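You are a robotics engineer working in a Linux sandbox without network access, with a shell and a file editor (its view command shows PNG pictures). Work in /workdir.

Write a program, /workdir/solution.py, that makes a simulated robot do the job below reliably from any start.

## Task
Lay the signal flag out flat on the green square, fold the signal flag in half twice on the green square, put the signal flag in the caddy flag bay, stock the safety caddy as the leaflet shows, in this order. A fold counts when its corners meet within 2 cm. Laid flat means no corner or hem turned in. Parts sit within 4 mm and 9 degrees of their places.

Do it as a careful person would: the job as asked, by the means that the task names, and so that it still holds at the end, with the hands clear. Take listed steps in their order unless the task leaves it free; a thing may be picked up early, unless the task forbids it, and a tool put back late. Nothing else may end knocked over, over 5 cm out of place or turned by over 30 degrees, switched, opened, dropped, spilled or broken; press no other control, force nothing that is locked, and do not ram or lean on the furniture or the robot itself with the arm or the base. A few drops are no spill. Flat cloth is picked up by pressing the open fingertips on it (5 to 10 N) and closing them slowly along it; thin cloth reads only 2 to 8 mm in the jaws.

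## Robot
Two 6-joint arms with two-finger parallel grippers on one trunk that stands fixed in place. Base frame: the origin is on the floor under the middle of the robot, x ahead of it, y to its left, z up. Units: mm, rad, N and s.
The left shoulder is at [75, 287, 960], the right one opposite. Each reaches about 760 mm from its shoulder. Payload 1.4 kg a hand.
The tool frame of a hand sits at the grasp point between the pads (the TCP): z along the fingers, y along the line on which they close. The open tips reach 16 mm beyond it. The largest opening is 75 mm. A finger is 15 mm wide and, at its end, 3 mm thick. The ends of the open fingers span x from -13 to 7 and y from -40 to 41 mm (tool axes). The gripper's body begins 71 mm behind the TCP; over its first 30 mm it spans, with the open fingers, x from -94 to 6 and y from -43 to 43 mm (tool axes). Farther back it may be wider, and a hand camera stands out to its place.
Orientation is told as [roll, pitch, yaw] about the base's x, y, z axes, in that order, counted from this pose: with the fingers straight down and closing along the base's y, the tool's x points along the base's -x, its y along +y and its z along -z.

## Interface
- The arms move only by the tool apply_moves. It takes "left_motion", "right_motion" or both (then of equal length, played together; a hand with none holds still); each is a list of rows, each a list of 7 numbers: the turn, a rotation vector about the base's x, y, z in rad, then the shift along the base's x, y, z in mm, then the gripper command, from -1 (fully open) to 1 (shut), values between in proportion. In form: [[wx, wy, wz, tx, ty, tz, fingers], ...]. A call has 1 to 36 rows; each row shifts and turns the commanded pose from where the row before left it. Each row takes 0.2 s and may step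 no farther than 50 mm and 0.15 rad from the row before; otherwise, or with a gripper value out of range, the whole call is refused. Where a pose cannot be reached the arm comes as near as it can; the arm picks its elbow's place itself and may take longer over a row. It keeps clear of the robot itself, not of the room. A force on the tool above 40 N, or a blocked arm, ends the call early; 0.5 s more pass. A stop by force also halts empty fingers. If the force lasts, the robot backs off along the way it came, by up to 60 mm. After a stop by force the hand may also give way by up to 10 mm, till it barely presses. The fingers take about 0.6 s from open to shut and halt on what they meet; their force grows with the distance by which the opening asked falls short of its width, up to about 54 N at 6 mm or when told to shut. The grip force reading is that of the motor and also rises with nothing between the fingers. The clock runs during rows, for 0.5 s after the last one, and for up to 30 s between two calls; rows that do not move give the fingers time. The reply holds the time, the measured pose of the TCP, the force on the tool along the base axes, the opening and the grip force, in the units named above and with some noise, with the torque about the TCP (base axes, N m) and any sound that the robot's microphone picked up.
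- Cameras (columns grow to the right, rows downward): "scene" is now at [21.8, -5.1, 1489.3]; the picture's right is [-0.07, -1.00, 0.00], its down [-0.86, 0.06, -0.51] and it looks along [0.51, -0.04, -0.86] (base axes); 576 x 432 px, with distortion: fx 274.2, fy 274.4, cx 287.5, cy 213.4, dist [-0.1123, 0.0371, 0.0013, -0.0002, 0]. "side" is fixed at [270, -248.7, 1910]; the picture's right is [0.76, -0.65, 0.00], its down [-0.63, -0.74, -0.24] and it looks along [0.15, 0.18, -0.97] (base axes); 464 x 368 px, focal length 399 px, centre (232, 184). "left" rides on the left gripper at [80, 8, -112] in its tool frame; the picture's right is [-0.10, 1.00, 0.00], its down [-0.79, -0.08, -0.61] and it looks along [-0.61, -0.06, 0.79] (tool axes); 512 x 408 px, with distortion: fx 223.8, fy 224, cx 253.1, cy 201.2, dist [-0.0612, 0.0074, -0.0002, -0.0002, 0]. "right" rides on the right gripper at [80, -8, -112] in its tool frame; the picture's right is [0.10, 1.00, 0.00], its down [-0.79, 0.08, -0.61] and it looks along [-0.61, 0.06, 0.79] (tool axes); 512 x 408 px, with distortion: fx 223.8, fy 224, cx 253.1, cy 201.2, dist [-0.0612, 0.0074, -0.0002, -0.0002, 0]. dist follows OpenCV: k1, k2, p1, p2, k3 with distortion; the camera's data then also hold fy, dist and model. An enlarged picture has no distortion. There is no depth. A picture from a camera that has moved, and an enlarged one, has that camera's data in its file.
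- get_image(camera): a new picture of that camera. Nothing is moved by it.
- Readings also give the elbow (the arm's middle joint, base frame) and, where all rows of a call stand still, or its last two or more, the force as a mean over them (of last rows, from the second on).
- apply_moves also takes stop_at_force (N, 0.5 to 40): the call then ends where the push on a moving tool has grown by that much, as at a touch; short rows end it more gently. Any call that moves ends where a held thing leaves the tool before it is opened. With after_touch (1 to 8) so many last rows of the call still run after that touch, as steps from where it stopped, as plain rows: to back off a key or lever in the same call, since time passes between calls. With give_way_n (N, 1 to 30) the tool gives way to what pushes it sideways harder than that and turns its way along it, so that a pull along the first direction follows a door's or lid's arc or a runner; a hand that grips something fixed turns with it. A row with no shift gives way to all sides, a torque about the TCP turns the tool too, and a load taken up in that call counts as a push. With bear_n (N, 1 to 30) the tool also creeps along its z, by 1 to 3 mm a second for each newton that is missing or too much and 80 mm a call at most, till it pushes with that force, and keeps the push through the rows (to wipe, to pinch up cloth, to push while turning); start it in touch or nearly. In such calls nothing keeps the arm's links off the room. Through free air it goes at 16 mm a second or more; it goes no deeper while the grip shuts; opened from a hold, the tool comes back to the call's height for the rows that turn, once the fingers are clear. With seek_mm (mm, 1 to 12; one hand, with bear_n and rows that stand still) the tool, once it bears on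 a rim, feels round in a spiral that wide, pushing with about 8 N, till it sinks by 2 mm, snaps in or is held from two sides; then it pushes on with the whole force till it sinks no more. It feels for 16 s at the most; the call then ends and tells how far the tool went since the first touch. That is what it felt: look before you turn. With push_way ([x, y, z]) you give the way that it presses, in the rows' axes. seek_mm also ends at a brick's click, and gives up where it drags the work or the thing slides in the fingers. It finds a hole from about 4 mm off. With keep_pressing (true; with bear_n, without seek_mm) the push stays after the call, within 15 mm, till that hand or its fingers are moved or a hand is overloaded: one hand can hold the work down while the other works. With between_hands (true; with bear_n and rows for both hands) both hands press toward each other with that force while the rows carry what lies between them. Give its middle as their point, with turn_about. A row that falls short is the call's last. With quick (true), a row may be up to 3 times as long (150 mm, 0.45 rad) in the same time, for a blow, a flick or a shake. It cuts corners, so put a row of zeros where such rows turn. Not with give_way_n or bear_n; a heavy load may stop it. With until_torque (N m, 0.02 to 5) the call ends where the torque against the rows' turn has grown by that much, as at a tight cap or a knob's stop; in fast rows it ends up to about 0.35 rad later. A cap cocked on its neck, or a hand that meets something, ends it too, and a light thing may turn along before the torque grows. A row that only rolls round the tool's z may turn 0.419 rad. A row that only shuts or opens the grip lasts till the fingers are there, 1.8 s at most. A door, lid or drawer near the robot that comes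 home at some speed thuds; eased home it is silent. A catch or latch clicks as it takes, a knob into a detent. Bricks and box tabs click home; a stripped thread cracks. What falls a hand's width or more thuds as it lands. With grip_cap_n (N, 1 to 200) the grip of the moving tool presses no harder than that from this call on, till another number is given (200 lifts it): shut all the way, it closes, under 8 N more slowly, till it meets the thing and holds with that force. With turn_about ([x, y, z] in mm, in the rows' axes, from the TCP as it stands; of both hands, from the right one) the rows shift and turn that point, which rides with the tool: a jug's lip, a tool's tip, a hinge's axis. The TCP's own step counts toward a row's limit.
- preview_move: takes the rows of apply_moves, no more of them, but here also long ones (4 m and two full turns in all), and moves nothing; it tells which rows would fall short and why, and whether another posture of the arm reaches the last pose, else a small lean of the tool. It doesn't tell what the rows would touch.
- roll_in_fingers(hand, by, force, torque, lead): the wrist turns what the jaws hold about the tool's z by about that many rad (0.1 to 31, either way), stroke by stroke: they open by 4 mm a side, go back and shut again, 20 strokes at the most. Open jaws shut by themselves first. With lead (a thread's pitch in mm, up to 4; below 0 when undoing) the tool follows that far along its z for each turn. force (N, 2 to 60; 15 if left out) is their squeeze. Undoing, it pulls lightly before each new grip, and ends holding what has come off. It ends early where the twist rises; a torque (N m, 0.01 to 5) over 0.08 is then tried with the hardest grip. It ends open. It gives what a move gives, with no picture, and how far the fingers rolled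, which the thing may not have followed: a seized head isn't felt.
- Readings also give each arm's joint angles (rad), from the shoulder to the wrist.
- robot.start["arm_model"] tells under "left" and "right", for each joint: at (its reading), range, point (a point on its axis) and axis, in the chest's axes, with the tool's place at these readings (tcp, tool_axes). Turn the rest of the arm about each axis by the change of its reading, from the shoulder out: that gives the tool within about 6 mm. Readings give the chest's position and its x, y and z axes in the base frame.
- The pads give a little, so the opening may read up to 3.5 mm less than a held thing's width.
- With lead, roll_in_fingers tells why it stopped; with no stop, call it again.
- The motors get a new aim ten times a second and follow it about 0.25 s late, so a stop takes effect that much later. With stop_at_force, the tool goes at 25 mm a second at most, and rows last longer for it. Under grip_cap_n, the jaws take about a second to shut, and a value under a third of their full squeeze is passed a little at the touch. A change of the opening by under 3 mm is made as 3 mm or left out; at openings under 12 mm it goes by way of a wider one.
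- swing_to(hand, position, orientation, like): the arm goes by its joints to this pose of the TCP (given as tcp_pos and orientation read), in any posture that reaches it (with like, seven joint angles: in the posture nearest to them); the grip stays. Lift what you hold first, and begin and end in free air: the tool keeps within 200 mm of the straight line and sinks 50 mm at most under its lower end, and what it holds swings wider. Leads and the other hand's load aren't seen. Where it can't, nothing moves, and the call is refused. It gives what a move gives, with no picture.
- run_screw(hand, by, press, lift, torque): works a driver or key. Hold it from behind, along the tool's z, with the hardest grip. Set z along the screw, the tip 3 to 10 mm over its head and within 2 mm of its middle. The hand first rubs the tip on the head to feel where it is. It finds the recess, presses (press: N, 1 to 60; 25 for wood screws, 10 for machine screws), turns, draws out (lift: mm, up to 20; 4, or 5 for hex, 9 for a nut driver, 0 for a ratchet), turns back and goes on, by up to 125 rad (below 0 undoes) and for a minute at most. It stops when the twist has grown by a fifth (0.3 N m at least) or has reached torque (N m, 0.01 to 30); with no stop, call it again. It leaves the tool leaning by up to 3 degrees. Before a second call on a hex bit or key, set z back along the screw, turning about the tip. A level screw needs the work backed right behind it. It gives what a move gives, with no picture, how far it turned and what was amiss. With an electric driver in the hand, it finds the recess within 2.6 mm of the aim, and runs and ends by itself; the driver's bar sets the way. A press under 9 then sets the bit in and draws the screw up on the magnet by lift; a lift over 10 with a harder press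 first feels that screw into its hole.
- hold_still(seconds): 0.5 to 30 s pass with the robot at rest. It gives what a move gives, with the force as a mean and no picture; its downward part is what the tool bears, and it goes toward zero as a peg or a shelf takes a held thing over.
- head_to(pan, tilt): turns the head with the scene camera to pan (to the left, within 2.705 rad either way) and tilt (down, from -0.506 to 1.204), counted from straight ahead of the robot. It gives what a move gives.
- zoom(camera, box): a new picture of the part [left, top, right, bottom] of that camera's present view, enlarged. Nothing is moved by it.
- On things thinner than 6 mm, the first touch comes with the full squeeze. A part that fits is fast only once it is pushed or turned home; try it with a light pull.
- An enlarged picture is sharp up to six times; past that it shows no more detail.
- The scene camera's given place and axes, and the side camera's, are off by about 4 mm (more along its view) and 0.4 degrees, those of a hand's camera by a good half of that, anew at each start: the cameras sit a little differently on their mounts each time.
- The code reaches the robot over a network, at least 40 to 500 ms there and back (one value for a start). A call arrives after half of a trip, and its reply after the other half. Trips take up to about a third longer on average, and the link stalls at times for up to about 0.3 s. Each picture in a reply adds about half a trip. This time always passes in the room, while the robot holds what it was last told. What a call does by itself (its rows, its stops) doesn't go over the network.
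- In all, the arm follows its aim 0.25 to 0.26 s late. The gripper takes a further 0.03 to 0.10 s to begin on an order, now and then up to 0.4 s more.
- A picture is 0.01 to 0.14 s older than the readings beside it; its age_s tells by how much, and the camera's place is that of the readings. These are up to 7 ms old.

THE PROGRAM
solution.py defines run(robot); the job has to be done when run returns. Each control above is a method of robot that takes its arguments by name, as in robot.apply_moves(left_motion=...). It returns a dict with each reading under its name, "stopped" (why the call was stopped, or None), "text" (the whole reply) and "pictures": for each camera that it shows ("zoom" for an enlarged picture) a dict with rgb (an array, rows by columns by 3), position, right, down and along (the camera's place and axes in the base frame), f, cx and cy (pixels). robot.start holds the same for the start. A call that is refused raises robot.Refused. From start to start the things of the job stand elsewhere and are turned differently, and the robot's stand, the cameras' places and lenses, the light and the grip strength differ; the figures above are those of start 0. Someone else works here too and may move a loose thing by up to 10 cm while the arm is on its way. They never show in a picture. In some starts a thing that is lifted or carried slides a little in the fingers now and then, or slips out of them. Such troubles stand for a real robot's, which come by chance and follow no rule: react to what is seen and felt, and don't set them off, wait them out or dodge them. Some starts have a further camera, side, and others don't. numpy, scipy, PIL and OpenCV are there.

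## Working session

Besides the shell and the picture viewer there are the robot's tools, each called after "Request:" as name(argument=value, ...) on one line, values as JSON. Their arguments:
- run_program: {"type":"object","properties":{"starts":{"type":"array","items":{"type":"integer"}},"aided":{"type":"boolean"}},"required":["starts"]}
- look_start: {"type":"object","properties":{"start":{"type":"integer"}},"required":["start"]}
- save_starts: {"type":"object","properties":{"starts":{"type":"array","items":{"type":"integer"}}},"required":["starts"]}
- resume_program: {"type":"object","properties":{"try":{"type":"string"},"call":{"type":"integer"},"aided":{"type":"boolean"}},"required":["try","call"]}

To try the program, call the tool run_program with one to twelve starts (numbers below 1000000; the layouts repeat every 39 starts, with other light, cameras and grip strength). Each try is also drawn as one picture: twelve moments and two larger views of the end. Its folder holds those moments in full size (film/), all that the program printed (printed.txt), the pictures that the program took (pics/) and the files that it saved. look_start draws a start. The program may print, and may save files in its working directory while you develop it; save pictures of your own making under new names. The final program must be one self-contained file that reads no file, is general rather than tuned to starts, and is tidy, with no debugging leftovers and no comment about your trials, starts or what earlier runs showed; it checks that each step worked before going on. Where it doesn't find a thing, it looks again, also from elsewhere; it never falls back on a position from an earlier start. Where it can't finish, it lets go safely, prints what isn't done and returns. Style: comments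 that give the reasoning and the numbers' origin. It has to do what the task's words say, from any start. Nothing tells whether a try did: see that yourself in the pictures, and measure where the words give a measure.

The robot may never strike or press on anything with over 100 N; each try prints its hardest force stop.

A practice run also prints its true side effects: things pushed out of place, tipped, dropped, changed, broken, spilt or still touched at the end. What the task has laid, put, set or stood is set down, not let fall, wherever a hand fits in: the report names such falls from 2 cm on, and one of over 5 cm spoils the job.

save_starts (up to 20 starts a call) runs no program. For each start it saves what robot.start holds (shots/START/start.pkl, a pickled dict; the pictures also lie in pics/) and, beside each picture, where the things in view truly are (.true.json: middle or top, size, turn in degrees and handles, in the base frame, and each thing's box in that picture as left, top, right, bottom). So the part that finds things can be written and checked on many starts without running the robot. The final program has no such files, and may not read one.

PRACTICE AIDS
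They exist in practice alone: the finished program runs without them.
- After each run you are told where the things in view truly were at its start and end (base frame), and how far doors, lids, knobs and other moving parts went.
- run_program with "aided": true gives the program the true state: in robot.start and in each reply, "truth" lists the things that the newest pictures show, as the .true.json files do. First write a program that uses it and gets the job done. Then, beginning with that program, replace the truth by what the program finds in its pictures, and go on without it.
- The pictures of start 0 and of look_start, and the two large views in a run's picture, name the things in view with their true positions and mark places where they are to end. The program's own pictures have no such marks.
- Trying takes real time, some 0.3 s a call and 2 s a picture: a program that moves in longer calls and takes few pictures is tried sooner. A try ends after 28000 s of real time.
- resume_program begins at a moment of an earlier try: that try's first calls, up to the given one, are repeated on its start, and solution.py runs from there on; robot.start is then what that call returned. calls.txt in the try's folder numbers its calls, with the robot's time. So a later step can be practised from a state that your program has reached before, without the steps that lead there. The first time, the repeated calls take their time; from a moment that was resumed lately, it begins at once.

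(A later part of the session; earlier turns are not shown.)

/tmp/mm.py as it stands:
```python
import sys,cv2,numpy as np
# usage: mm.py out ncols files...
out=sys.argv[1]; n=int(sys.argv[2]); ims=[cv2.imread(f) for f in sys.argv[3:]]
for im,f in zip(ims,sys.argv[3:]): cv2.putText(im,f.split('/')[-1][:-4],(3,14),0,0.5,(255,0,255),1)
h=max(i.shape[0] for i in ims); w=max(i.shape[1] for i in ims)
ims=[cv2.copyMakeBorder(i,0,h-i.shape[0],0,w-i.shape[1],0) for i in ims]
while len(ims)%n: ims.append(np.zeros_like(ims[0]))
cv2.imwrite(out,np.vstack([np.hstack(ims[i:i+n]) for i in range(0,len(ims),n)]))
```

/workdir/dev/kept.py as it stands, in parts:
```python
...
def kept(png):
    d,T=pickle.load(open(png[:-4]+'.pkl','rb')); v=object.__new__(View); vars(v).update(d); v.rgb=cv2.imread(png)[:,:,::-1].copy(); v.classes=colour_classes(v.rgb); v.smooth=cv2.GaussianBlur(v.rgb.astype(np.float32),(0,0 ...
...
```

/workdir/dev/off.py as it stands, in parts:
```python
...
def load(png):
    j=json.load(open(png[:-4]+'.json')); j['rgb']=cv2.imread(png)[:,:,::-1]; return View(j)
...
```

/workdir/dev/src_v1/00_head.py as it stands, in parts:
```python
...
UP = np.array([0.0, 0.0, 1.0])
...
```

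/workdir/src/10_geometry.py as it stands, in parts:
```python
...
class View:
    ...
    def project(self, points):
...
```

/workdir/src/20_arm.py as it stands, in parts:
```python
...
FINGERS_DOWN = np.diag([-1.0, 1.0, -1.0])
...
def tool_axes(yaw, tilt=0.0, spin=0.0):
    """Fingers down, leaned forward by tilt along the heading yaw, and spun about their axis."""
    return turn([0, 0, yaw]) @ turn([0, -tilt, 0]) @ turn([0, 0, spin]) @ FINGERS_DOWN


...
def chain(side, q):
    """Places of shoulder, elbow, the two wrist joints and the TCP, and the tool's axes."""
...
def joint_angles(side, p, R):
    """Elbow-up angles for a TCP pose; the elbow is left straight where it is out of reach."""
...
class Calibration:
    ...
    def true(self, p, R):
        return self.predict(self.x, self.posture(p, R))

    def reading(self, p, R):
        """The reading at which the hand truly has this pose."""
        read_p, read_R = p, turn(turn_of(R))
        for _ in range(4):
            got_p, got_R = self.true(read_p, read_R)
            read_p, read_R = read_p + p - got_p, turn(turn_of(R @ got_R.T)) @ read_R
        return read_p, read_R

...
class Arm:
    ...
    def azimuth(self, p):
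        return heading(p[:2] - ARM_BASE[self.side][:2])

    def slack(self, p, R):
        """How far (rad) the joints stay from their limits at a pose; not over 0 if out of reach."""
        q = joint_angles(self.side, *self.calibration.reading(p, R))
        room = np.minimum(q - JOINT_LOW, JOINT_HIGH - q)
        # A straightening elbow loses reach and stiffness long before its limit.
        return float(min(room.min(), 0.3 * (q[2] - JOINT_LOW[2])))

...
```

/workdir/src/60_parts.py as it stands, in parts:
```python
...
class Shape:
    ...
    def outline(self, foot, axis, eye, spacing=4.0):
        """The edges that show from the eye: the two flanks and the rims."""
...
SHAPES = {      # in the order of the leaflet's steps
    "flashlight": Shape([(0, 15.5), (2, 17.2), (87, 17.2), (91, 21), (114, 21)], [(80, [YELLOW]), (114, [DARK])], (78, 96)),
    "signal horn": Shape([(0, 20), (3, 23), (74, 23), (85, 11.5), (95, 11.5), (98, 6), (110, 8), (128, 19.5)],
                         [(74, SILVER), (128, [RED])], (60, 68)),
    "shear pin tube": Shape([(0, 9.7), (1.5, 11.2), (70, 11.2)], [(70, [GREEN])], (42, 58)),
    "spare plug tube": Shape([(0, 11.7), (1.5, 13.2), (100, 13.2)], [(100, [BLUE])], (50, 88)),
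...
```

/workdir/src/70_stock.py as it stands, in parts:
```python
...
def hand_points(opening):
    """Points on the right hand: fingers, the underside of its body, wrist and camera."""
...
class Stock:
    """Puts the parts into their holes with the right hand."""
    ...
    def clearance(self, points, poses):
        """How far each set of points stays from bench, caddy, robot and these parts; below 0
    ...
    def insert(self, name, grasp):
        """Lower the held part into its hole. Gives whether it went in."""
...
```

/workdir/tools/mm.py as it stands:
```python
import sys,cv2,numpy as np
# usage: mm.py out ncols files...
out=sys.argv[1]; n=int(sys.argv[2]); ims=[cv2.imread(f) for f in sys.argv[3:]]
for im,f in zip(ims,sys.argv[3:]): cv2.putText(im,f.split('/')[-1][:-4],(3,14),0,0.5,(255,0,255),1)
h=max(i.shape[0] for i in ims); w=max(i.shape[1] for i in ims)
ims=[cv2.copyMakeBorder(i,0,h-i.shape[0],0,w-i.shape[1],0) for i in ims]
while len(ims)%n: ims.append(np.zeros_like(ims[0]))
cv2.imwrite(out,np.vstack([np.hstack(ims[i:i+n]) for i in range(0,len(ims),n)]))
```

```bash
cd /workdir; cat src/00_head.py src/10_geometry.py
```

```text
"""Flatten and fold the signal flag, stow it, and stock the safety caddy."""
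import copy
import math

import cv2
import numpy as np
from scipy import ndimage
from scipy.optimize import least_squares
from scipy.spatial.transform import Rotation

# ---------------------------------------------------------------------------
# The things of the job. Lengths are in mm and were measured in enlarged
# pictures. Where the things stand is always found anew.
# ---------------------------------------------------------------------------
TABLE = 740.0                    # height of the bench top
SQUARE = (360.0, 440.0)          # green square: depth, width
BENCH_FRONT, BENCH_LEFT = -190.0, 570.0   # the bench's edges, from the middle of the square
FLAG = (305.0, 381.0)            # along the hoist, and from hoist to fly
BAND = 22.0                      # width of the white band at the hoist
# The caddy's own x points from the flag bay to the foam, its y to the left.
CADDY = (320.0, 234.0)
RIM, FOAM, FLOOR = 40.0, 34.0, 4.0   # heights over the bench
BAY_MIDDLE, BAY = (-63.0, 0.0), (184.0, 224.0)
HOLES = {                        # x, y, radius; who goes where is the leaflet's "from above"
    "signal horn": (122.2, 80.0, 24.5),
    "flashlight": (122.2, 18.0, 18.5),
    "spare plug tube": (122.2, -36.1, 14.5),
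    "shear pin tube": (122.2, -86.1, 12.5),
    "large bung": (63.2, 83.0, 21.5),
    "medium bung": (63.2, 24.0, 16.5),
    "small bung": (63.2, -26.1, 11.5),
    "patch tub": (63.2, -82.1, 20.0),
}
UP = np.array([0.0, 0.0, 1.0])


class Failed(Exception):
    """A step did not work and cannot be mended."""


# ---------------------------------------------------------------------------
# Geometry and cameras
# ---------------------------------------------------------------------------
def turn(vector):
    """Rotation matrix of a rotation vector."""
    return cv2.Rodrigues(np.asarray(vector, float))[0]


def turn_of(matrix):
    """Rotation vector of a rotation matrix."""
    return Rotation.from_matrix(matrix).as_rotvec()


def unit(v):
    v = np.asarray(v, float)
    return v / (np.linalg.norm(v, axis=-1, keepdims=True) + 1e-12)


def length(v):
    return float(np.linalg.norm(v))


def wrap(angle, period=2 * math.pi):
    return (angle + period / 2) % period - period / 2


def heading(v):
    return math.atan2(v[1], v[0])


def toward(angle):
    return np.array([math.cos(angle), math.sin(angle)])


def at_height(xy, height):
    """The 3D point(s) at this height over the bench."""
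    xy = np.asarray(xy, float)[..., :2]
    return np.concatenate([xy, np.full(xy.shape[:-1] + (1,), TABLE + height)], -1)


def placed(pose, xy):
    """Where points of a thing lie whose pose on the bench is (x, y, yaw)."""
    c, s = math.cos(pose[2]), math.sin(pose[2])
    return np.asarray(xy, float) @ np.array([[c, s], [-s, c]]) + pose[:2]


def local(pose, xy):
    """The inverse of placed()."""
    c, s = math.cos(pose[2]), math.sin(pose[2])
    return (np.asarray(xy, float)[..., :2] - pose[:2]) @ np.array([[c, -s], [s, c]])


def box_corners(size, margin=0.0):
    """Corners of a rectangle, anticlockwise from the far left one."""
    return np.array([[1, 1], [-1, 1], [-1, -1], [1, -1]]) * (np.array(size) / 2 + margin)


WOOD, ORANGE, GREEN, DARK, RED, YELLOW, PALE, BLUE, OTHER = ANY = range(1, 10)     # 0: not in view


def colour_classes(rgb):
    """Class of each pixel. Hue (degrees) keeps the things apart in any light:
    red 1-8, orange 17-23, wood 30-41, yellow 44-56, green 84-146, blue about 218."""
    smooth = cv2.GaussianBlur(rgb, (0, 0), 0.9).astype(np.float32) / 255
    hue, sat, val = cv2.split(cv2.cvtColor(smooth, cv2.COLOR_RGB2HSV))
    hue = np.where(hue > 330, hue - 360, hue)
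    classes = np.full(hue.shape, OTHER, np.uint8)
    classes[(sat < 0.32) & (val < 0.42)] = DARK
    classes[val < 0.13] = DARK
    classes[(sat < 0.3) & (val >= 0.42)] = PALE
    lit = val > 0.18
    classes[lit & (hue > 26) & (hue < 46) & (sat >= 0.32) & (sat < 0.7)] = WOOD
    classes[lit & (hue > 12) & (hue <= 26) & (sat > 0.55)] = ORANGE
    classes[lit & (hue <= 12) & (sat > 0.5)] = RED
    classes[lit & (hue > 36) & (hue < 64) & (sat > np.interp(hue, [40, 46], [0.7, 0.52]))] = YELLOW
    classes[(val > 0.22) & (hue > 68) & (hue < 175) & (sat > 0.12) & (classes != PALE)] = GREEN
    classes[(hue > 68) & (hue < 175) & (sat > 0.12) & (val >= 0.42) & (val < 0.78)] = GREEN
    classes[lit & (hue > 200) & (hue < 245) & (sat > 0.35)] = BLUE
    return classes


def sample(image, uv, smooth=True):
    """Values of an image at pixel positions of any shape; 0 outside it."""
    flat = np.clip(uv, -1e4, 1e4).reshape(-1, 2).astype(np.float32)
    count = len(flat)
    flat = np.vstack([flat, np.zeros((-count % 256 + 256, 2), np.float32)])  # remap wants a 2D block
    out = cv2.remap(image, flat.reshape(-1, 256, 2), None,
                    cv2.INTER_LINEAR if smooth else cv2.INTER_NEAREST)
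    return out.reshape(len(flat), -1)[:count].reshape(uv.shape[:-1] + image.shape[2:])


class View:
    """A picture with its camera: place p and axes R (columns right, down, along)."""

    def __init__(self, picture):
        self.rgb = np.ascontiguousarray(picture["rgb"])
        self.p = np.array(picture["position"], float)
        axes = np.array([picture["right"], picture["down"], picture["along"]], float).T
        self.R = Rotation.from_matrix(axes).as_matrix()
        self.f = np.array([picture["f"], picture.get("fy", picture["f"])], float)
        self.centre = np.array([picture["cx"], picture["cy"]], float)
        self.dist = np.array(picture.get("dist", np.zeros(5)), float)
        self.size = np.array(self.rgb.shape[1::-1])
        self.classes = colour_classes(self.rgb)
        self.smooth = cv2.GaussianBlur(self.rgb.astype(np.float32), (0, 0), 0.7)

    def at(self, p, R):
        """The same picture, taken to be from another pose."""
        view = copy.copy(self)
        view.p, view.R = p, R
        return view

    def nudged(self, step):
        """The same picture, its camera turned by step[:3] and shifted by step[3:6]."""
        return self.at(self.p + step[3:6], turn(step[:3]) @ self.R)

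    def project(self, points):
        q = (np.asarray(points, float) - self.p) @ self.R
        # Points far off the axis are kept out there: the lens model folds them back.
        depth = np.maximum(q[..., 2], 0.5 * np.hypot(q[..., 0], q[..., 1]) + 1e-6)
        x, y = q[..., 0] / depth, q[..., 1] / depth
        k1, k2, p1, p2, k3 = self.dist
        r = x * x + y * y
        bent = np.stack([x * k + 2 * p1 * x * y + p2 * (r + 2 * x * x),
                         y * k + p1 * (r + 2 * y * y) + 2 * p2 * x * y], -1)
        return bent * self.f + self.centre

    def inside(self, uv, border=0):
        return np.all((uv >= border) & (uv <= self.size - 1 - border), -1)

    def hide(self, polygon):
        """Take a polygon (pixels) out of all measurements."""
        cv2.fillPoly(self.classes, [np.round(np.clip(polygon, -1e4, 1e4)).astype(np.int32)], 0)

    def hide_hull(self, points, margin):
        """Hide what lies behind a body that spans these points, and some mm round it."""
        offsets = margin * np.array([self.R[:, :2] @ toward(k * math.pi / 3) for k in range(6)])
        self.hide(cv2.convexHull(self.project(points[:, None] + offsets).reshape(-1, 2).astype(np.float32))[:, 0])


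class Plan:
    """A picture redrawn as a map of the level plane at some height; rows run along x."""

    def __init__(self, view, low, high, height, step):
        self.low, self.step = np.array(low, float), step
        self.xy = np.stack(np.meshgrid(np.arange(low[0], high[0], step),
                                       np.arange(low[1], high[1], step), indexing="ij"), -1)
        uv = view.project(at_height(self.xy, height))
        self.rgb = sample(view.smooth, uv)
        self.classes = sample(view.classes, uv, smooth=False)

    def mask(self, *classes):
        return np.isin(self.classes, classes)

    def best_match(self, layers, yaws, reach):
        """The pose (x, y, yaw) and score at which a pattern fits best.
        Each layer is a mask with a function that weighs the pattern's own points."""
        ticks = np.arange(-round(reach / self.step), round(reach / self.step) + 1) * self.step
        grid = np.stack(np.meshgrid(ticks, ticks, indexing="ij"), -1)
        best = (None, -np.inf)
        for yaw in yaws:
            own = local(np.array([0, 0, yaw]), grid)
            score = sum(cv2.filter2D(mask.astype(np.float32), -1, weigh(own).astype(np.float32),
                                     borderType=cv2.BORDER_CONSTANT) for mask, weigh in layers)
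            cell = np.unravel_index(score.argmax(), score.shape)
            if score[cell] * self.step ** 2 > best[1]:
                best = (np.array([*self.xy[cell], yaw]), score[cell] * self.step ** 2)
        return best


def within(own, size, margin=0.0, middle=(0.0, 0.0)):
    """Which points lie in a rectangle."""
    return np.all(np.abs(own - middle) <= np.array(size) / 2 + margin, -1)


# ---------------------------------------------------------------------------
# Fitting outlines to pictures
# ---------------------------------------------------------------------------
class Outline:
    """Points on edges. Each has the edge's direction, the way out of the thing, and
    the colour classes to be met inside and outside (as bit sets)."""

    def __init__(self, points, along, out, inner, outer):
        self.points = np.asarray(points, float)
        self.along, self.out = (np.broadcast_to(v, self.points.shape) for v in (along, out))
        self.inner, self.outer = (
            np.full(len(points), sum(1 << c for c in classes)) for classes in (inner, outer))

    def __add__(self, other):
        both = copy.copy(self)
        for name, value in vars(self).items():
            setattr(both, name, np.concatenate([value, getattr(other, name)]))
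        return both

    def __radd__(self, zero):
        return self


def straight_edge(a, b, inner, outer, count=56):
    """A level edge from a to b with the thing on its left."""
    share = (np.arange(1, count) / count)[:, None]
    along = unit(b - a)
    return Outline(a + share * (b - a), along, np.cross(along, UP), inner, outer)


def square_outline(pose):
    corners = at_height(placed(pose, box_corners(SQUARE)), 0)
    return sum(straight_edge(corners[i - 1], corners[i], [GREEN], [WOOD]) for i in range(4))


def caddy_outline(pose, eye):
    """The rims of the holes, and the caddy's outline as it shows from the eye."""
    angles = np.arange(32) * math.pi / 16
    out = np.c_[np.cos(angles), np.sin(angles), 0 * angles]
    edges = [Outline(at_height(placed(pose, hole[:2]), FOAM) + hole[2] * out, np.cross(UP, out),
                     out, [DARK, ORANGE], [DARK]) for hole in HOLES.values()]
    corners = placed(pose, box_corners(CADDY))
    for i in range(4):
        a, b = corners[i - 1], corners[i]
        # A wall that faces the eye ends at its foot, any other at its rim.
        faces_eye = np.dot([b[1] - a[1], a[0] - b[0]], eye[:2] - a) > 0
        height = 0 if faces_eye else RIM
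        edges.append(straight_edge(at_height(a, height), at_height(b, height), [ORANGE], [WOOD, GREEN]))
    return sum(edges)


def find_edges(view, outline, reach):
    """Look up to reach pixels across each outline point for the edge that it stands for.
    Gives which were found, where (pixels), and the edges' outward normals."""
    uv = view.project(outline.points)
    along = unit(view.project(outline.points + 0.5 * outline.along) - uv)
    normal = np.c_[along[:, 1], -along[:, 0]]
    outward = view.project(outline.points + 0.5 * outline.out) - uv
    normal *= np.where((normal * outward).sum(1) < 0, -1, 1)[:, None]
    offsets = np.arange(-reach - 4, reach + 4.01, 0.5)
    probes = uv[:, None] + normal[:, None] * offsets[:, None]
    profile = sum(sample(view.smooth, probes + k * along[:, None]) for k in (-1.5, 0, 1.5)) / 3
    slope = 2 * np.linalg.norm(ndimage.gaussian_filter1d(profile, 1.5, axis=1, order=1), axis=2)
    bits = 1 << sample(view.classes, probes, smooth=False).astype(int)
    # The colours are read 3 px (6 probes) to either side, clear of the blur.
    right_colours = ((np.roll(bits, 6, 1) & outline.inner[:, None] > 0)
                     & (np.roll(bits, -6, 1) & outline.outer[:, None] > 0))
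    peak = (slope > np.roll(slope, 1, 1)) & (slope >= np.roll(slope, -1, 1)) & (slope > 3.5)
    # Grain makes slopes of up to about 3 levels a pixel; from 12 on an edge is beyond doubt.
    merit = np.where(peak & right_colours & (np.abs(offsets) <= reach),
                     np.minimum(slope, 12) * np.exp(-(offsets / reach) ** 2), 0)
    best = np.clip(merit.argmax(1), 1, len(offsets) - 2)
    a, b, c = (slope[np.arange(len(uv)), best + k] for k in (-1, 0, 1))
    offset = offsets[best] + np.clip(0.25 * (a - c) / np.minimum(a - 2 * b + c, -1e-6), -0.5, 0.5)
    spot = uv + normal * offset[:, None]
    return (merit.max(1) > 0) & view.inside(spot, 4), spot, normal


class Fit:
    """Fits numbers x so that outlines meet the edges in their pictures.
    scene(x) gives a list of (view, outline); spread tells how far from start x may be.
    The search begins at start, or at first if that is given."""

    PIXEL_NOISE = 0.6   # three times the scatter, as neighbouring points err alike

    def __init__(self, scene, start, spread, reaches=(12, 8, 5, 3, 2), first=None):
        start, spread = np.array(start, float), np.array(spread, float)
        self.x = start if first is None else first
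        for reach in reaches:
            edges = [find_edges(view, outline, reach) for view, outline in scene(self.x)]

            def misses(x):
                return np.concatenate([
                    ((view.project(outline.points[found]) - spot[found]) * normal[found]).sum(1)
                    for (view, outline), (found, spot, normal) in zip(scene(x), edges)])

            for _ in range(3):   # Gauss-Newton; Cauchy weights shut out false edges
                self.miss = misses(self.x)
                slopes = np.array([(misses(self.x + step) - self.miss) * 1e3
                                   for step in np.diag(spread) * 1e-3]).reshape(len(start), -1).T
                weight = 1 / (1 + (self.miss / (0.25 * reach)) ** 2) / self.PIXEL_NOISE ** 2
                firmness = slopes.T @ (slopes * weight[:, None])
                pull = slopes.T @ (weight * self.miss) + (self.x - start) / spread
                self.x = self.x - spread * np.linalg.solve(firmness + np.eye(len(start)), pull)
        self.information = firmness / np.outer(spread, spread)
        self.doubt = spread * np.sqrt(np.diag(np.linalg.inv(firmness + np.eye(len(start)))))
        self.found = np.concatenate([found for found, _, _ in edges])
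        self.agreeing = int((np.abs(self.miss) < 1.0).sum())
```

```bash
cd /workdir; cat src/30_bench.py; grep -v sight runs/127_start1/log.txt | cut -c1-200 | tail -n +121; ls runs/127_start1
```

```text
# ---------------------------------------------------------------------------
# The bench as the cameras show it
# ---------------------------------------------------------------------------
# What the gripper hides from its own camera at any opening, as (right, down) over depth.
GRIPPER_IN_VIEW = np.array([[-0.36, -0.2], [0.36, -0.2], [0.95, 0.35], [0.95, 1.2], [-0.95, 1.2], [-0.95, 0.35]])


class Bench:
    """Knows where the green square and the caddy are, and takes calibrated pictures."""

    def __init__(self, robot):
        self.robot = robot
        self.left, self.right = Arm(robot, "left"), Arm(robot, "right")
        self.head_error = np.zeros(6)
        self.square = self.caddy = self.head = self.gaze = None

    def park(self, arm):
        """Lift a hand and take it to the side, out of the head camera's view of the bench."""
        spot = np.array([110.0, 620.0 if arm is self.left else -620.0, TABLE + 240])
        if length(arm.aimed[0] - spot) > 10:
            arm.travel(spot, tool_axes(arm.azimuth(spot), 0.25), clear=110 if arm is self.left else 190)

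    def mounted(self, view):
        """A head picture, its pose corrected for how the camera sits on its mount."""
        return view.nudged(np.r_[view.R @ self.head_error[:3], view.R @ self.head_error[3:]])

    def face(self, pan, tilt=1.0):
        if self.gaze != (pan, tilt):
            self.gaze = pan, tilt
            self.robot.head_to(pan=pan, tilt=tilt)
            self.left.rest()        # a picture may be 0.14 s older than the pose told with it

    def overview(self):
        self.head = self.mounted(View(self.robot.get_image(camera="scene")["pictures"]["scene"]))
        return self.head

    def enlarge(self, camera, wide, points):
        """An enlarged picture of the part of a camera's wide view that holds the points."""
        uv = wide.project(np.reshape(points, (-1, 3)))
        half = np.minimum(np.maximum(np.ptp(uv, axis=0) / 2 + 4, 24), wide.size / 2)
        middle = np.clip((uv.min(0) + uv.max(0)) / 2, half, wide.size - half)
        box = [int(v) for v in (*(middle - half), *(middle + half))]
        return View(self.robot.zoom(camera=camera, box=box)["pictures"]["zoom"])

    def close_up(self, points):
        """An enlarged picture of these points from the head, its pose corrected."""
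        return self.mounted(self.enlarge("scene", self.head, points))

    @staticmethod
    def spot_square(view):
        plan = Plan(view, (100, -800), (900, 800), 0, 5.0)
        green, wood = plan.mask(GREEN), plan.mask(WOOD)
        pose, score = plan.best_match(
            [(green, lambda own: 2.0 * within(own, SQUARE) - within(own, SQUARE, 40)),
             (wood, lambda own: -1.0 * within(own, SQUARE))], np.radians(np.arange(-88, 92, 2)), 330)
        # The flag hides up to three quarters of it.
        return pose if score > 0.12 * np.prod(SQUARE) else None

    @staticmethod
    def spot_caddy(view):
        plan = Plan(view, (100, -800), (900, 800), FOAM, 5.0)
        foam_size, foam_middle = (122, 224), (95, 0)

        def rim(own):
            return within(own, CADDY, 2) & ~within(own, foam_size, 0, foam_middle)

        pose, score = plan.best_match(
            [(plan.mask(ORANGE), lambda own: 1.0 * rim(own)),
             (plan.mask(DARK), lambda own: 1.0 * within(own, foam_size, 0, foam_middle)),
             (plan.mask(WOOD, GREEN), lambda own: -1.0 * within(own, CADDY))],
            np.radians(np.arange(-180, 180, 3)), 210)
        return pose if score > 0.3 * np.prod(CADDY) else None

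    def survey(self):
        """Find square and caddy. Their known sizes on the level bench also show how the head
        camera sits on its mount (off by about 4 mm and 0.4 degrees)."""
        for pan, tilt in ((-0.12, 1.0), (0.25, 0.95), (-0.45, 0.95), (0.0, 0.75)):
            self.face(pan, tilt)
            wide = self.overview()
            square, caddy = self.spot_square(wide), self.spot_caddy(wide)
            if square is None or caddy is None:
                continue
            of_square = self.close_up(at_height(placed(square, box_corners(SQUARE, 25)), 0))
            of_caddy = self.close_up(at_height(placed(caddy, box_corners(CADDY, 30)), 20))

            def scene(x):
                return [(of_square.nudged(x), square_outline(x[6:9])),
                        (of_caddy.nudged(x), caddy_outline(x[9:], wide.p))]

            fit = Fit(scene, np.r_[np.zeros(6), square, caddy],
                      np.r_[[0.007] * 3, [4.0] * 3, [30, 30, 0.1] * 2], reaches=(20, 14, 9, 5, 3, 2))
            if fit.agreeing > 300:
                self.head_error = np.r_[fit.x[:3] @ wide.R, fit.x[3:6] @ wide.R]
                self.square, self.caddy = fit.x[6:9], fit.x[9:]
                return
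        raise Failed("the green square and the caddy were not found")

    def hand_view(self, arm, points=None):
        """A picture from a hand, enlarged if points are given, posed by the calibration.
        Also gives the hand's reading at that moment."""
        if points is None:
            view = View(self.robot.get_image(camera=arm.side)["pictures"][arm.side])
        else:
            wide = arm.lens.at(*arm.camera_pose(*arm.pose))
            view = self.enlarge(arm.side, wide, points)
        read = arm.hand_pose(view)
        return view.at(*arm.camera_pose(*arm.calibration.true(*read))), read

    def rough_turn(self, view):
        """Before any calibration a hand is off by up to 7 degrees. Try turns of its camera
        until the colours on and round square and caddy fall into place."""
        grid = np.stack(np.meshgrid(np.arange(-240, 241, 12.0), np.arange(-240, 241, 12.0)), -1).reshape(-1, 2)
        patches = [(self.caddy, within(grid, BAY, -4, BAY_MIDDLE), FOAM, ORANGE),
                   (self.caddy, within(grid, (110, 215), 0, (95, 0)), FOAM, DARK),
                   (self.caddy, within(grid, (20, 234), 0, (180, 0)), RIM, WOOD),
                   (self.square, within(grid, SQUARE, -4) & ~within(grid, SQUARE, -30), 0, GREEN),
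                   (self.square, within(grid, SQUARE, 30) & ~within(grid, SQUARE, 4), 0, WOOD)]
        points = np.vstack([at_height(placed(pose, grid[part]), height) for pose, part, height, _ in patches])
        wanted = np.concatenate([np.full(part.sum(), colour) for _, part, _, colour in patches])

        def score(twist):
            seen = sample(view.classes, view.nudged(np.r_[twist, 0, 0, 0]).project(points), smooth=False)
            return (seen == wanted).sum() - 3 * ((seen != wanted) & np.isin(seen, (WOOD, ORANGE, GREEN))).sum()

        best = np.zeros(3)
        for spacing in np.radians([2.0, 0.7]):
            ticks = spacing * np.arange(-4, 5)
            best = max(best + np.stack(np.meshgrid(ticks, ticks, ticks), -1).reshape(-1, 3), key=score)
        return best

    def sight(self, arm):
        """Measure a hand's true pose against square and caddy and teach its calibration."""
        view, read = self.hand_view(arm)
        view.hide(GRIPPER_IN_VIEW * view.f + view.centre)
        of_caddy = caddy_outline(self.caddy, view.p)
        outline, tcp = square_outline(self.square) + of_caddy, arm.hand_pose(view)[0]
        # The fit runs in units of twice the calibration's own doubt.
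        scale = 2 * np.linalg.cholesky(arm.calibration.doubt(*read))

        def posed(x):
            twist, shift = np.split(scale @ x, 2)
            return view.at(tcp + turn(twist) @ (view.p - tcp) + shift, turn(twist) @ view.R)

        unsure = length(scale[:3]) > 0.04
        starts = [np.zeros(6)]
        if unsure:
            twist = self.rough_turn(view)
            starts.append(np.linalg.solve(scale, np.r_[twist, np.cross(twist, tcp - view.p)]))
        fit = max((Fit(lambda x: [(posed(x), outline)], np.zeros(6), np.ones(6), first=first,
                       reaches=(14, 10, 7, 5, 3, 2) if unsure else (8, 5, 3, 2)) for first in starts),
                  key=lambda fit: fit.agreeing)
        # A false match leaves most of the caddy's edges that are in view unmet.
        in_view = (sample(view.classes, posed(fit.x).project(of_caddy.points), smooth=False) > 0).sum()
        good = fit.agreeing > max(40, 0.75 * fit.found.sum(), 0.5 * in_view) and length(fit.x) < 3
        LOG("sight", arm.side, tcp, "%d/%d/%d:%.1f%s" % (fit.agreeing, fit.found.sum(), in_view, length(fit.x), "u" * unsure), np.degrees((scale @ fit.x)[:3]), (scale @ fit.x)[3:])
        if good:
            back = np.linalg.inv(scale)
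            arm.calibration.learn(read, arm.hand_pose(posed(fit.x)), back.T @ fit.information @ back)
        return good

    def least_tilt(self, arm, p, spin=0.0, slack=0.12):
        """The most upright tool axes with which an arm reaches a point."""
        for tilt in np.radians(np.arange(0, 61, 5)):
            R = tool_axes(arm.azimuth(p), tilt, spin)
            if arm.slack(p, R) > slack:
                break
        return R

    def calibrate(self, arm, stations):
        """Sight the bench from stations (xy, height, spin) until the arm knows its errors."""
        for xy, height, spin in stations:
            p = at_height(xy, height)
            arm.travel(p, self.least_tilt(arm, p, spin), opening=FULL_GAP, clear=110)
            arm.rest()
            self.sight(arm)
        if len(arm.calibration.sightings) < 3:
            raise Failed(f"the {arm.side} hand's camera could not make out the bench")


 318 #199 plan medium bung [ 27.   0. -10.] 50.0 43.92 7.0 6.91
 322 #202 refine 100 144 [-0.13  0.15  0.  ] [-1.89 -0.46  2.01] [0.2  0.03 0.26]
 322 #202 confirm medium bung 0.78 [-0.49 -0.54  2.01] err [-1.2  0.2  2. ] tilt 0
 324 #202 plan medium bung [ 27.   0. -10.] 50.0 43.92 7.0 6.91
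 329 #207 at grip [-0.48  0.14 -0.19] [ 0.81  1.66 -0.07]
 330 #208 gripped 23.1 [-2.51 -0.14  0.43] [-0.07  0.14 -1.08]
 330 #208 carry at 135
 336 #211 held 0.46 0.47 [ 0.   -0.01  1.5 ] [0. 0. 0.]
 336 #211 refine 69 141 [-0.95  1.67  0.  ] [ 2.94  0.86 -1.84] [0.26 0.04 0.16]
 336 #211 hole 67 71 [ 0.17 -1.17  0.    0.08] [0.13 0.05 0.   0.14] foot [-2.83  2.85 33.3 ] [1.3  1.13] true [-2.2  3. ] z 33 tilt 0
 342 #216 aligned 3.5 [-0.11 -0.66  5.42] [-0.21  0.26] [-0.8 -0.5  0.3]
 345 #217 sunk 29.46 [ -0.4   -1.13 -29.46] [-0.6 -0.4  1.5] False
 347 #219 SEATED medium bung
 347 #219 MARK medium bung
 349 #219 plan small bung [20.  0.  0.] 48.67 34.92 7.0 7.0
 352 #222 refine 64 107 [-0.06  0.09  0.  ] [-1.43  0.48  1.8 ] [0.25 0.03 0.46]
 352 #222 confirm small bung 0.7 [ 1.53 -1.06  1.8 ] err [-0.3 -0.3  1.8] tilt 0
 354 #222 plan small bung [20.  0.  0.] 48.67 34.92 7.0 7.0
 359 #227 at grip [ 0.41 -0.36 -0.07] [ 0.64  1.62 -0.25]
 360 #228 gripped 14.6 [ 0.83 -0.07  3.83] [ 0.62 -0.58 -0.54]
 360 #228 carry at 65
 364 #231 held 0.38 0.51 [ 16.33   9.87 -20.85] [  5.52 -13.76  -0.04]
 364 #231 refine 33 107 [-0.3  -0.01 -0.  ] [ 2.38 -0.16 -1.39] [1.38 0.22 1.29]
 364 #231 hole 48 54 [-0.05 -1.25 -0.01  0.81] [0.19 0.08 0.   0.28] foot [18.07 13.73 10.45] [-14.64  -5.74] true [-0.2  4.1] z 32 tilt 2
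 374 #239 aligned 2.5 [-4.67 -2.05 -1.14] [-0.98 -0.05] [4.3 2.7 0.2]
 378 #240 STOPPED stopped in row 12 (right hand): the force on the tool changed by as much as was asked; the commanded pose now lies on the row's line, as far along as the tool got
 378 #240 sunk 23.68 [ -4.09  -1.72 -23.68] [-2.2 -1.2 -0.4] True
 379 #241 STOPPED stopped in row 3 (right hand): the force on the tool changed by as much as was asked; the commanded pose now lies on the row's line, as far along as the tool got
 379 #241 sunk 23.79 [ -4.09  -1.63 -23.79] [-1.5 -1.6  1.3] True
 385 #243 SEATED small bung
 385 #243 MARK small bung
 387 #243 plan patch tub [10.  0. 20.] 50.67 55.4 7.0 6.77
 391 #246 refine 154 157 [-0.45 -0.14 -0.  ] [-2.07  0.09  3.77] [0.09 0.04 0.2 ]
 391 #246 confirm patch tub 0.74 [ 1.03 -1.71  3.77] err [ 1.  -1.6  3.8] tilt 0
 392 #246 plan patch tub [10.  0. 20.] 50.67 55.4 7.0 6.77
 397 #251 at grip [ 0.07 -1.13 -1.03] [ 0.15 -0.32 -0.66]
 399 #252 gripped 36.7 [-0.97  0.43  2.  ] [ 0.08 -0.74 -1.92]
 399 #252 carry at 55
 402 #254 STOPPED stopped in row 8 (right hand): the held thing left the tool; the commanded pose is now the measured one
 402 #254 LOST patch tub
 418 #267 FAILED the patch tub was not found
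calls.txt
film
film.png
log.txt
pics
printed.txt
s031_parts.pkl
s031_parts.png
s034_side_spare_plug_tube.pkl
s034_side_spare_plug_tube.png
s037_side_patch_tub.pkl
s037_side_patch_tub.png
s040_side_large_bung.pkl
s040_side_large_bung.png
s043_side_signal_horn.pkl
s043_side_signal_horn.png
s046_side_medium_bung.pkl
s046_side_medium_bung.png
s049_side_flashlight.pkl
s049_side_flashlight.png
s053_parts.pkl
s053_parts.png
s056_p_flashlight.pkl
s056_p_flashlight.png
s065_over_flashlight.pkl
s065_over_flashlight.png
s076_p_signal_horn.pkl
s076_p_signal_horn.png
s085_over_signal_horn.pkl
s085_over_signal_horn.png
s095_over_signal_horn.pkl
s095_over_signal_horn.png
s111_p_shear_pin_tube.pkl
s111_p_shear_pin_tube.png
s120_over_shear_pin_tube.pkl
s120_over_shear_pin_tube.png
s131_over_shear_pin_tube.pkl
s131_over_shear_pin_tube.png
s143_over_shear_pin_tube.pkl
s143_over_shear_pin_tube.png
s158_p_spare_plug_tube.pkl
s158_p_spare_plug_tube.png
s167_over_spare_plug_tube.pkl
s167_over_spare_plug_tube.png
s182_p_large_bung.pkl
s182_p_large_bung.png
s191_over_large_bung.pkl
s191_over_large_bung.png
s202_p_medium_bung.pkl
s202_p_medium_bung.png
s211_over_medium_bung.pkl
s211_over_medium_bung.png
s222_p_small_bung.pkl
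s222_p_small_bung.png
s231_over_small_bung.pkl
s231_over_small_bung.png
s246_p_patch_tub.pkl
s246_p_patch_tub.png
s258_parts.pkl
s258_parts.png
s261_parts.pkl
s261_parts.png
s264_parts.pkl
s264_parts.png
s267_parts.pkl
s267_parts.png
solution.py
state_108.pkl
state_155.pkl
state_179.pkl
state_199.pkl
state_219.pkl
state_243.pkl
state_25.pkl
state_73.pkl
trace.txt
x034_side_spare_plug_tube.pkl
x037_side_patch_tub.pkl
x040_side_large_bung.pkl
x043_side_signal_horn.pkl
x046_side_medium_bung.pkl
x049_side_flashlight.pkl
x065_over_flashlight.pkl
x085_over_signal_horn.pkl
x095_over_signal_horn.pkl
x120_over_shear_pin_tube.pkl
x131_over_shear_pin_tube.pkl
x143_over_shear_pin_tube.pkl
x167_over_spare_plug_tube.pkl
x191_over_large_bung.pkl
x211_over_medium_bung.pkl
x231_over_small_bung.pkl
```

```bash
cd /workdir; cat tools/mont.sh; d=runs/127_start1; tools/mont.sh 3 $d/s0*_side_*.png; sed -n '/^4[5-9] /p' $d/trace.txt | cut -c1-330
```

```text
#!/bin/bash
# montage: ncols files...
cd /workdir; n=$1; shift; python3 tools/mm.py v/m.png $n "$@"; python3 -c "
import cv2
im=cv2.imread('v/m.png'); k=min(1,1700/im.shape[1]); cv2.imwrite('v/m.png',cv2.resize(im,None,fx=k,fy=k,interpolation=cv2.INTER_AREA))"
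47 89.5 right 15 {} [247.5, -364.6, 836.7] [-0.217, -0.766, -0.906] [0.9, -2.0, 6.0] [0.84, 0.54, -0.04] 75.1 0.1 stopped in row 15 (right hand): the force on the tool passed its limit at 92 N (the readings are from after the stop) (hand on the robot's body); the commanded pose is now the measured one []
```

View /workdir/v/m.png

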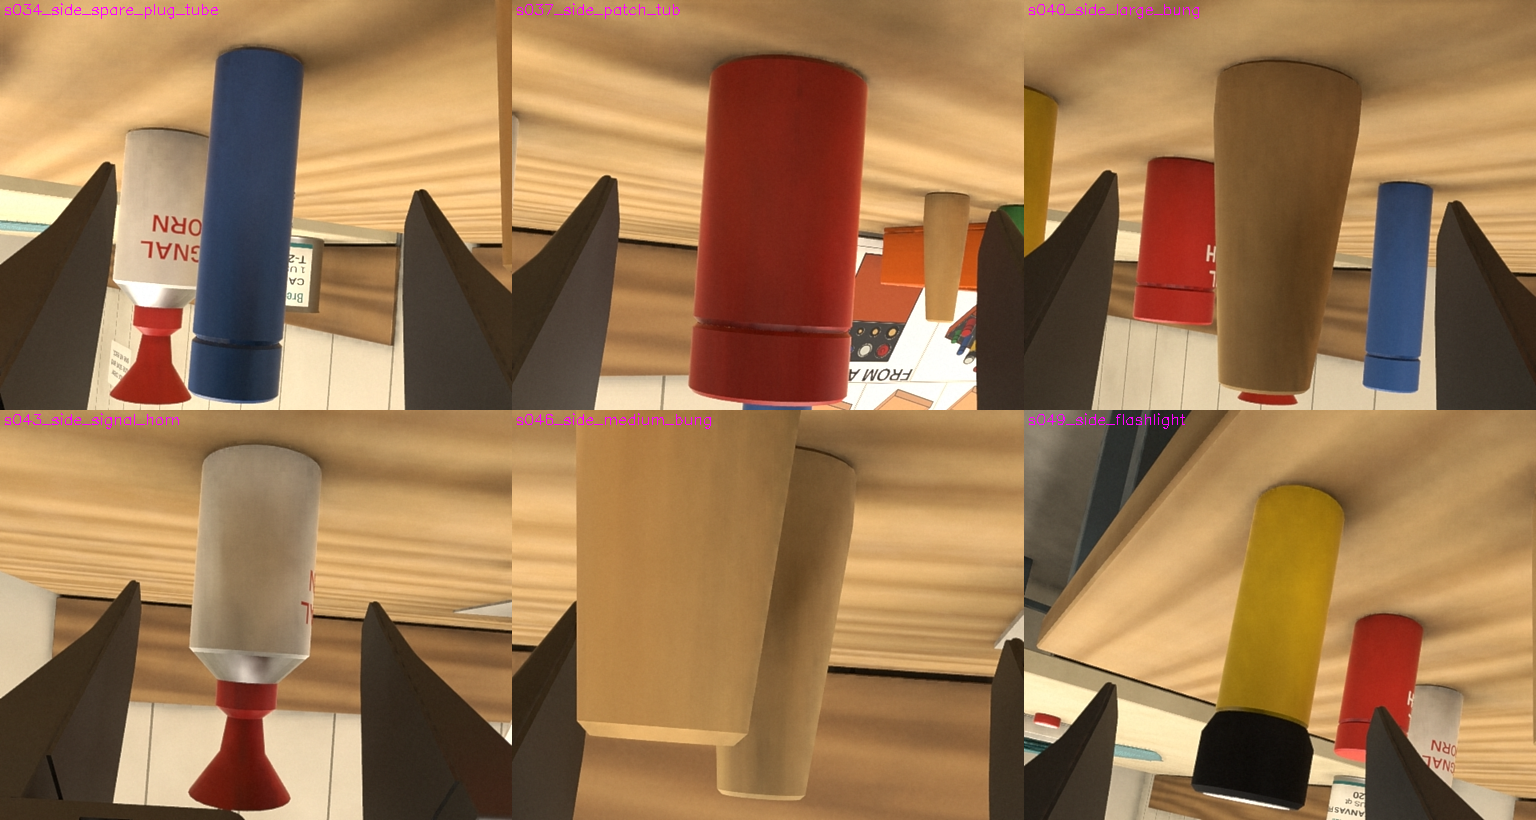

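```bash
cd /workdir; cat dev/kept.py dev/off.py; cat tools/b.sh; cat > /tmp/a.py <<'E'
import sys; sys.path.insert(0,'/workdir/dev')
exec(open('/workdir/dev/kept.py').read())
p=np.array([247.5,-364.6,836.7]); R=Rotation.from_euler('xyz',[-0.217,-0.766,-0.906]).as_matrix()@FINGERS_DOWN
P=p+hand_points(75)@R.T
i=np.argsort(P[:,0])[:12]; print(np.c_[hand_points(75)[i],P[i]])
print(chain('right',joint_angles('right',p,R))[0])
E
python3 /tmp/a.py; grep -n '^#\?4[6-8]\b' runs/127_start1/calls.txt | cut -c1-300; sed -n 46,48p runs/127_start1/calls.txt | cut -c1-300
```

```text
exec(open('/workdir/dev/off.py').read())
def kept(png):
    d,T=pickle.load(open(png[:-4]+'.pkl','rb')); v=object.__new__(View); vars(v).update(d); v.rgb=cv2.imread(png)[:,:,::-1].copy(); v.classes=colour_classes(v.rgb); v.smooth=cv2.GaussianBlur(v.rgb.astype(np.float32),(0,0),.7); return v,T
if __name__=='__main__':
  for k in range(5):
    f=glob.glob('runs/125_start0/s*_hand%d.png'%k)[0]; v,_=kept(f); P,A,g=pickle.load(open('runs/125_start0/hand%d.pkl'%k,'rb'))
    im=(255*(v.rgb[:,:,::-1]/255.)**.55).astype(np.uint8).copy(); e=A.T@(v.p-P); print(k,im.shape,e,g); ax=int(np.argmax(abs(e)))
    for a in range(-120,121,20):
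        for z in range(-180,21,20):
            q=np.array([a,0,z]) if ax==1 else np.array([-3+min(0,z)*0,a,z])
            u=v.project(P+A@q); cv2.circle(im,tuple(np.round(u).astype(int)),2 if a and z else 3,(0,0,255) if a and z else (255,0,0),-1)
    cv2.imwrite('v/h%d.png'%k,im)
"offline helpers"
import glob,json,pickle,sys,os
exec(''.join(open(f).read() for f in sorted(glob.glob('/workdir/src/[0-8]*.py'))))
np.set_printoptions(precision=1,suppress=True,linewidth=190)
def LOG(*a): print(*a)
def load(png):
    j=json.load(open(png[:-4]+'.json')); j['rgb']=cv2.imread(png)[:,:,::-1]; return View(j)
def truth(png): return {t['name']:t for t in (lambda j:j if isinstance(j,list) else j.get('things',j))(json.load(open(png[:-4]+'.true.json')))}
PAL=np.array([[0,0,0],[150,110,60],[255,128,0],[0,160,0],[60,60,60],[255,0,0],[255,255,0],[255,255,255],[0,0,255]],np.uint8)
#!/bin/bash
# build a development solution: modules + the given experiment
cd /workdir; cat src/[0-8]*.py dev/devhead.py "$@" > solution.py; python3 -m py_compile solution.py
0 (435, 576, 3) [-118.5  -11.3 -633.7] 75.0
1 (435, 576, 3) [-119.4  -10.6 -632.9] 30.4
2 (435, 576, 3) [   7.5 -113.4 -634.9] 75.0
3 (435, 576, 3) [ 268.   402.6 -432. ] 29.8
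4 (435, 576, 3) [ 371.3    3.8 -528.1] 29.8
[[  96.   -22.  -128.   154.1 -235.6  863.6]
 [  96.   -22.  -112.   158.1 -246.3  852.4]
 [  80.   -22.  -128.   161.2 -244.7  874.7]
 [  96.   -22.   -96.   162.1 -256.9  841.1]
 [  80.   -22.  -112.   165.2 -255.3  863.5]
 [  96.    -8.  -128.   166.2 -228.8  861.5]
 [  64.   -22.  -128.   168.3 -253.8  885.8]
 [  80.   -22.   -96.   169.2 -266.   852.2]
 [  96.    -8.  -112.   170.1 -239.5  850.2]
 [   6.   -45.  -140.   171.4 -289.8  938.1]
 [  64.   -22.  -112.   172.3 -264.4  874.6]
 [  80.    -8.  -128.   173.3 -237.9  872.6]]
[[  79.8 -297.5  960. ]
 [  15.5 -305.7 1215.9]
 [ 209.3 -281.  1056.4]
 [ 225.8 -278.9  984.2]
 [ 247.5 -364.6  836.7]]
46:46 85.2 s zoom
47:47 89.5 s apply_moves
48:48 90.6 s hold_still
46 85.2 s zoom
47 89.5 s apply_moves
48 90.6 s hold_still
```

```bash
cd /workdir; cat dev/tips.py | head -20; cat > /tmp/a.py <<'E'
__name__='x'
exec(open('/workdir/dev/kept.py').read())
def unflat(o):
    if isinstance(o,(list,tuple)): return type(o)(unflat(x) for x in o)
    if isinstance(o,dict):
        if '__robot__' in o: return None
        if '__cls__' in o:
            x=object.__new__(globals()[o['__cls__']]); vars(x).update(unflat(o['d'])); return x
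        return {k:unflat(v) for k,v in o.items()}
    return o
b=unflat(pickle.load(open('runs/127_start1/state_25.pkl','rb'))); R_=b.right
p=np.array([247.5,-364.6,836.7]); R=Rotation.from_euler('xyz',[-0.217,-0.766,-0.906]).as_matrix()@FINGERS_DOWN
p,R=R_.calibration.true(p,R); print(p,R)
P=p+hand_points(75)@R.T
i=np.argsort(P[:,0])[:6]; print(np.c_[hand_points(75)[i],P[i]])
s=Stock(b); foot=np.array([271.25,-407.19,740]); 
for yaw in np.radians(np.arange(-60,61,10)):
    A=tool_axes(R_.azimuth(foot)+yaw,.9); p=foot+UP*62.7-A[:,2]*[1,1,0]*45
    print(np.degrees(yaw),p,s.clearance((p+hand_points(75)@A.T)[None],{})[0],R_.slack(p,A), np.degrees(joint_angles('right',*R_.calibration.reading(p,A))))
E
python3 /tmp/a.py; cat shots/0/pics/000_scene.true.json | head -c 300
```

```text
import sys,re,ast
exec(open('/workdir/dev/off.py').read())
def unflat(o):
    if isinstance(o,(list,tuple)): return type(o)(unflat(x) for x in o)
    if isinstance(o,dict):
        if '__robot__' in o: return None
        if '__cls__' in o:
            x=object.__new__(globals()[o['__cls__']]); vars(x).update(unflat(o['d'])); return x
        return {k:unflat(v) for k,v in o.items()}
    return o
def tips(d):
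    b=unflat(pickle.load(open(sorted(glob.glob(d+'/state_*.pkl'))[0],'rb'))); out={'left':{},'right':{}}
    for l in open(d+'/trace.txt'):
        w=l.split(); g=re.findall(r'\[[-\d., ]+\]',l.split('}')[-1]); p,o,f=[np.array(ast.literal_eval(x)) for x in g[:3]]
        arm=getattr(b,w[2]); P,R=arm.calibration.true(p,Rotation.from_euler('xyz',o).as_matrix()@FINGERS_DOWN)
        out[w[2]][int(w[0])]=(P+R@TIP_IN_TOOL,R,f,'bear_n' in l)
    return b,out
if __name__=='__main__':
  for run in sys.argv[1:]:
    for s in sorted(int(d.split('start')[1]) for d in glob.glob('runs/%s_start*'%run)):
[ 246.  -371.   839.3] [[-0.4  0.9  0.3]
 [ 0.6  0.5 -0.7]
 [-0.7 -0.1 -0.7]]
[[  96.   -22.  -128.   154.5 -239.3  858.5]
 [  96.   -22.  -112.   158.8 -250.3  847.7]
 [  80.   -22.  -128.   160.8 -248.3  870.1]
 [  96.   -22.   -96.   163.1 -261.3  836.9]
 [  80.   -22.  -112.   165.1 -259.3  859.3]
 [   6.   -45.  -140.   166.3 -292.3  934.8]]
-59.99999999999999 [ 269.3 -372.   802.7] 24.75076061680069 0.3543711238506273 [  8.9  12.5  55.3 -58.7 -48.9 -97.7]
-50.0 [ 263.3 -372.9  802.7] 24.651184624462786 0.35989685738044375 [  9.1   5.2  64.3 -72.4 -49.2 -82.3]
-40.0 [ 257.4 -374.8  802.7] 9.444383694816452 0.20147919176111007 [  7.9  -2.4  73.4 -87.1 -47.2 -65.3]
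-29.999999999999996 [ 252.  -377.7  802.7] -18.76395676878053 0.05445842822013791 [   4.7   -9.7   81.8 -101.1  -41.9  -47.8]
-20.0 [ 247.2 -381.5  802.7] -43.173811416072624 -0.06713757954035304 [  -1.4  -16.2   88.8 -112.3  -32.6  -30.9]
-10.0 [ 243.1 -386.   802.7] -53.02134174101036 -0.1502502019106029 [ -11.1  -21.9   93.6 -118.9  -18.8  -15. ]
0.0 [ 239.8 -391.2  802.7] -61.87906687792395 -0.1848460300520518 [ -23.9  -25.1   95.6 -120.8   -1.4    0.1]
10.0 [ 237.5 -396.9  802.7] -62.920276327386716 -0.1673086285200469 [ -37.3  -23.1   94.6 -120.1   16.6   15.2]
20.0 [ 236.3 -403.   802.7] -63.60180979617394 -0.09911918517634932 [ -48.1  -17.9   90.6 -115.2   31.8   30.8]
29.999999999999996 [ 236.1 -409.1  802.7] -49.149100777128524 0.011612057595013159 [ -55.4  -11.6   84.3 -105.3   42.5   47.4]
40.0 [ 236.9 -415.2  802.7] -23.61286367195055 0.15241799119923627 [-59.4  -4.5  76.2 -91.8  49.   65. ]
50.0 [ 238.8 -421.   802.7] -2.3986720980365135 0.30924556513888724 [-61.2   3.1  67.3 -77.   52.   82.4]
59.99999999999999 [ 241.7 -426.4  802.7] -4.50087885310046 0.33931714924888556 [-61.4  10.5  58.1 -62.7  52.3  98.5]
{"time_s": 0.0, "things": [{"name": "signal flag", "centre": [485.0, 176.0, 743.0], "corners": [[355.0, 7.0, 756.0], [647.0, 133.0, 755.0], [629.0, 351.0, 740.0], [326.0, 320.0, 740.0]], "top_z": 769.0, "own_corners": [[326.0, 320.0, 740.0], [334.0, 25.0, 740.0], [550.0, 239.0, 741.0], [629.0, 351.0
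```

```bash
cd /workdir; cat > dev/ov.py <<'E'
__name__='x'
exec(open('/workdir/dev/kept.py').read())
def draw(png):
    v,T=kept(png); im=v.rgb[:,:,::-1].copy(); tag=os.path.basename(png)[5:-4]; x=os.path.dirname(png)+'/x'+os.path.basename(png)[1:-4]+'.pkl'
    name=[n for n in SHAPES if n.replace(' ','_') in tag]
    if name and os.path.exists(x):
        foot,axis=pickle.load(open(x,'rb'))[:2]
        for u in v.project(SHAPES[name[0]].outline(foot,axis,v.p).points): cv2.circle(im,tuple(np.round(u).astype(int)),1,(255,255,0),-1)
    cv2.putText(im,png.split('/')[-2][4:]+' '+os.path.basename(png)[:-4],(3,12),0,.42,(255,0,255))
    return cv2.resize(im,(512,408))
n=int(sys.argv[1]); ims=[draw(f) for f in sys.argv[2:]]; ims+=[ims[0]*0]*(-len(ims)%n)
im=np.vstack([np.hstack(ims[i:i+n]) for i in range(0,len(ims),n)]); k=min(1,1700/im.shape[1]); cv2.imwrite('v/m.png',cv2.resize(im,None,fx=k,fy=k,interpolation=cv2.INTER_AREA))
E
d=runs/127_start1; python3 dev/ov.py 4 $d/s065_o*.png $d/s085_o*.png $d/s120_o*.png $d/s167_o*.png $d/s191_o*.png $d/s211_o*.png $d/s231_o*.png runs/127_start2/s063_o*.png runs/127_start2/s086_o*.png runs/127_start2/s110_p*.png runs/127_start3/s055_p*.png $d/s246_p*.png
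```

```text
(no output)
```

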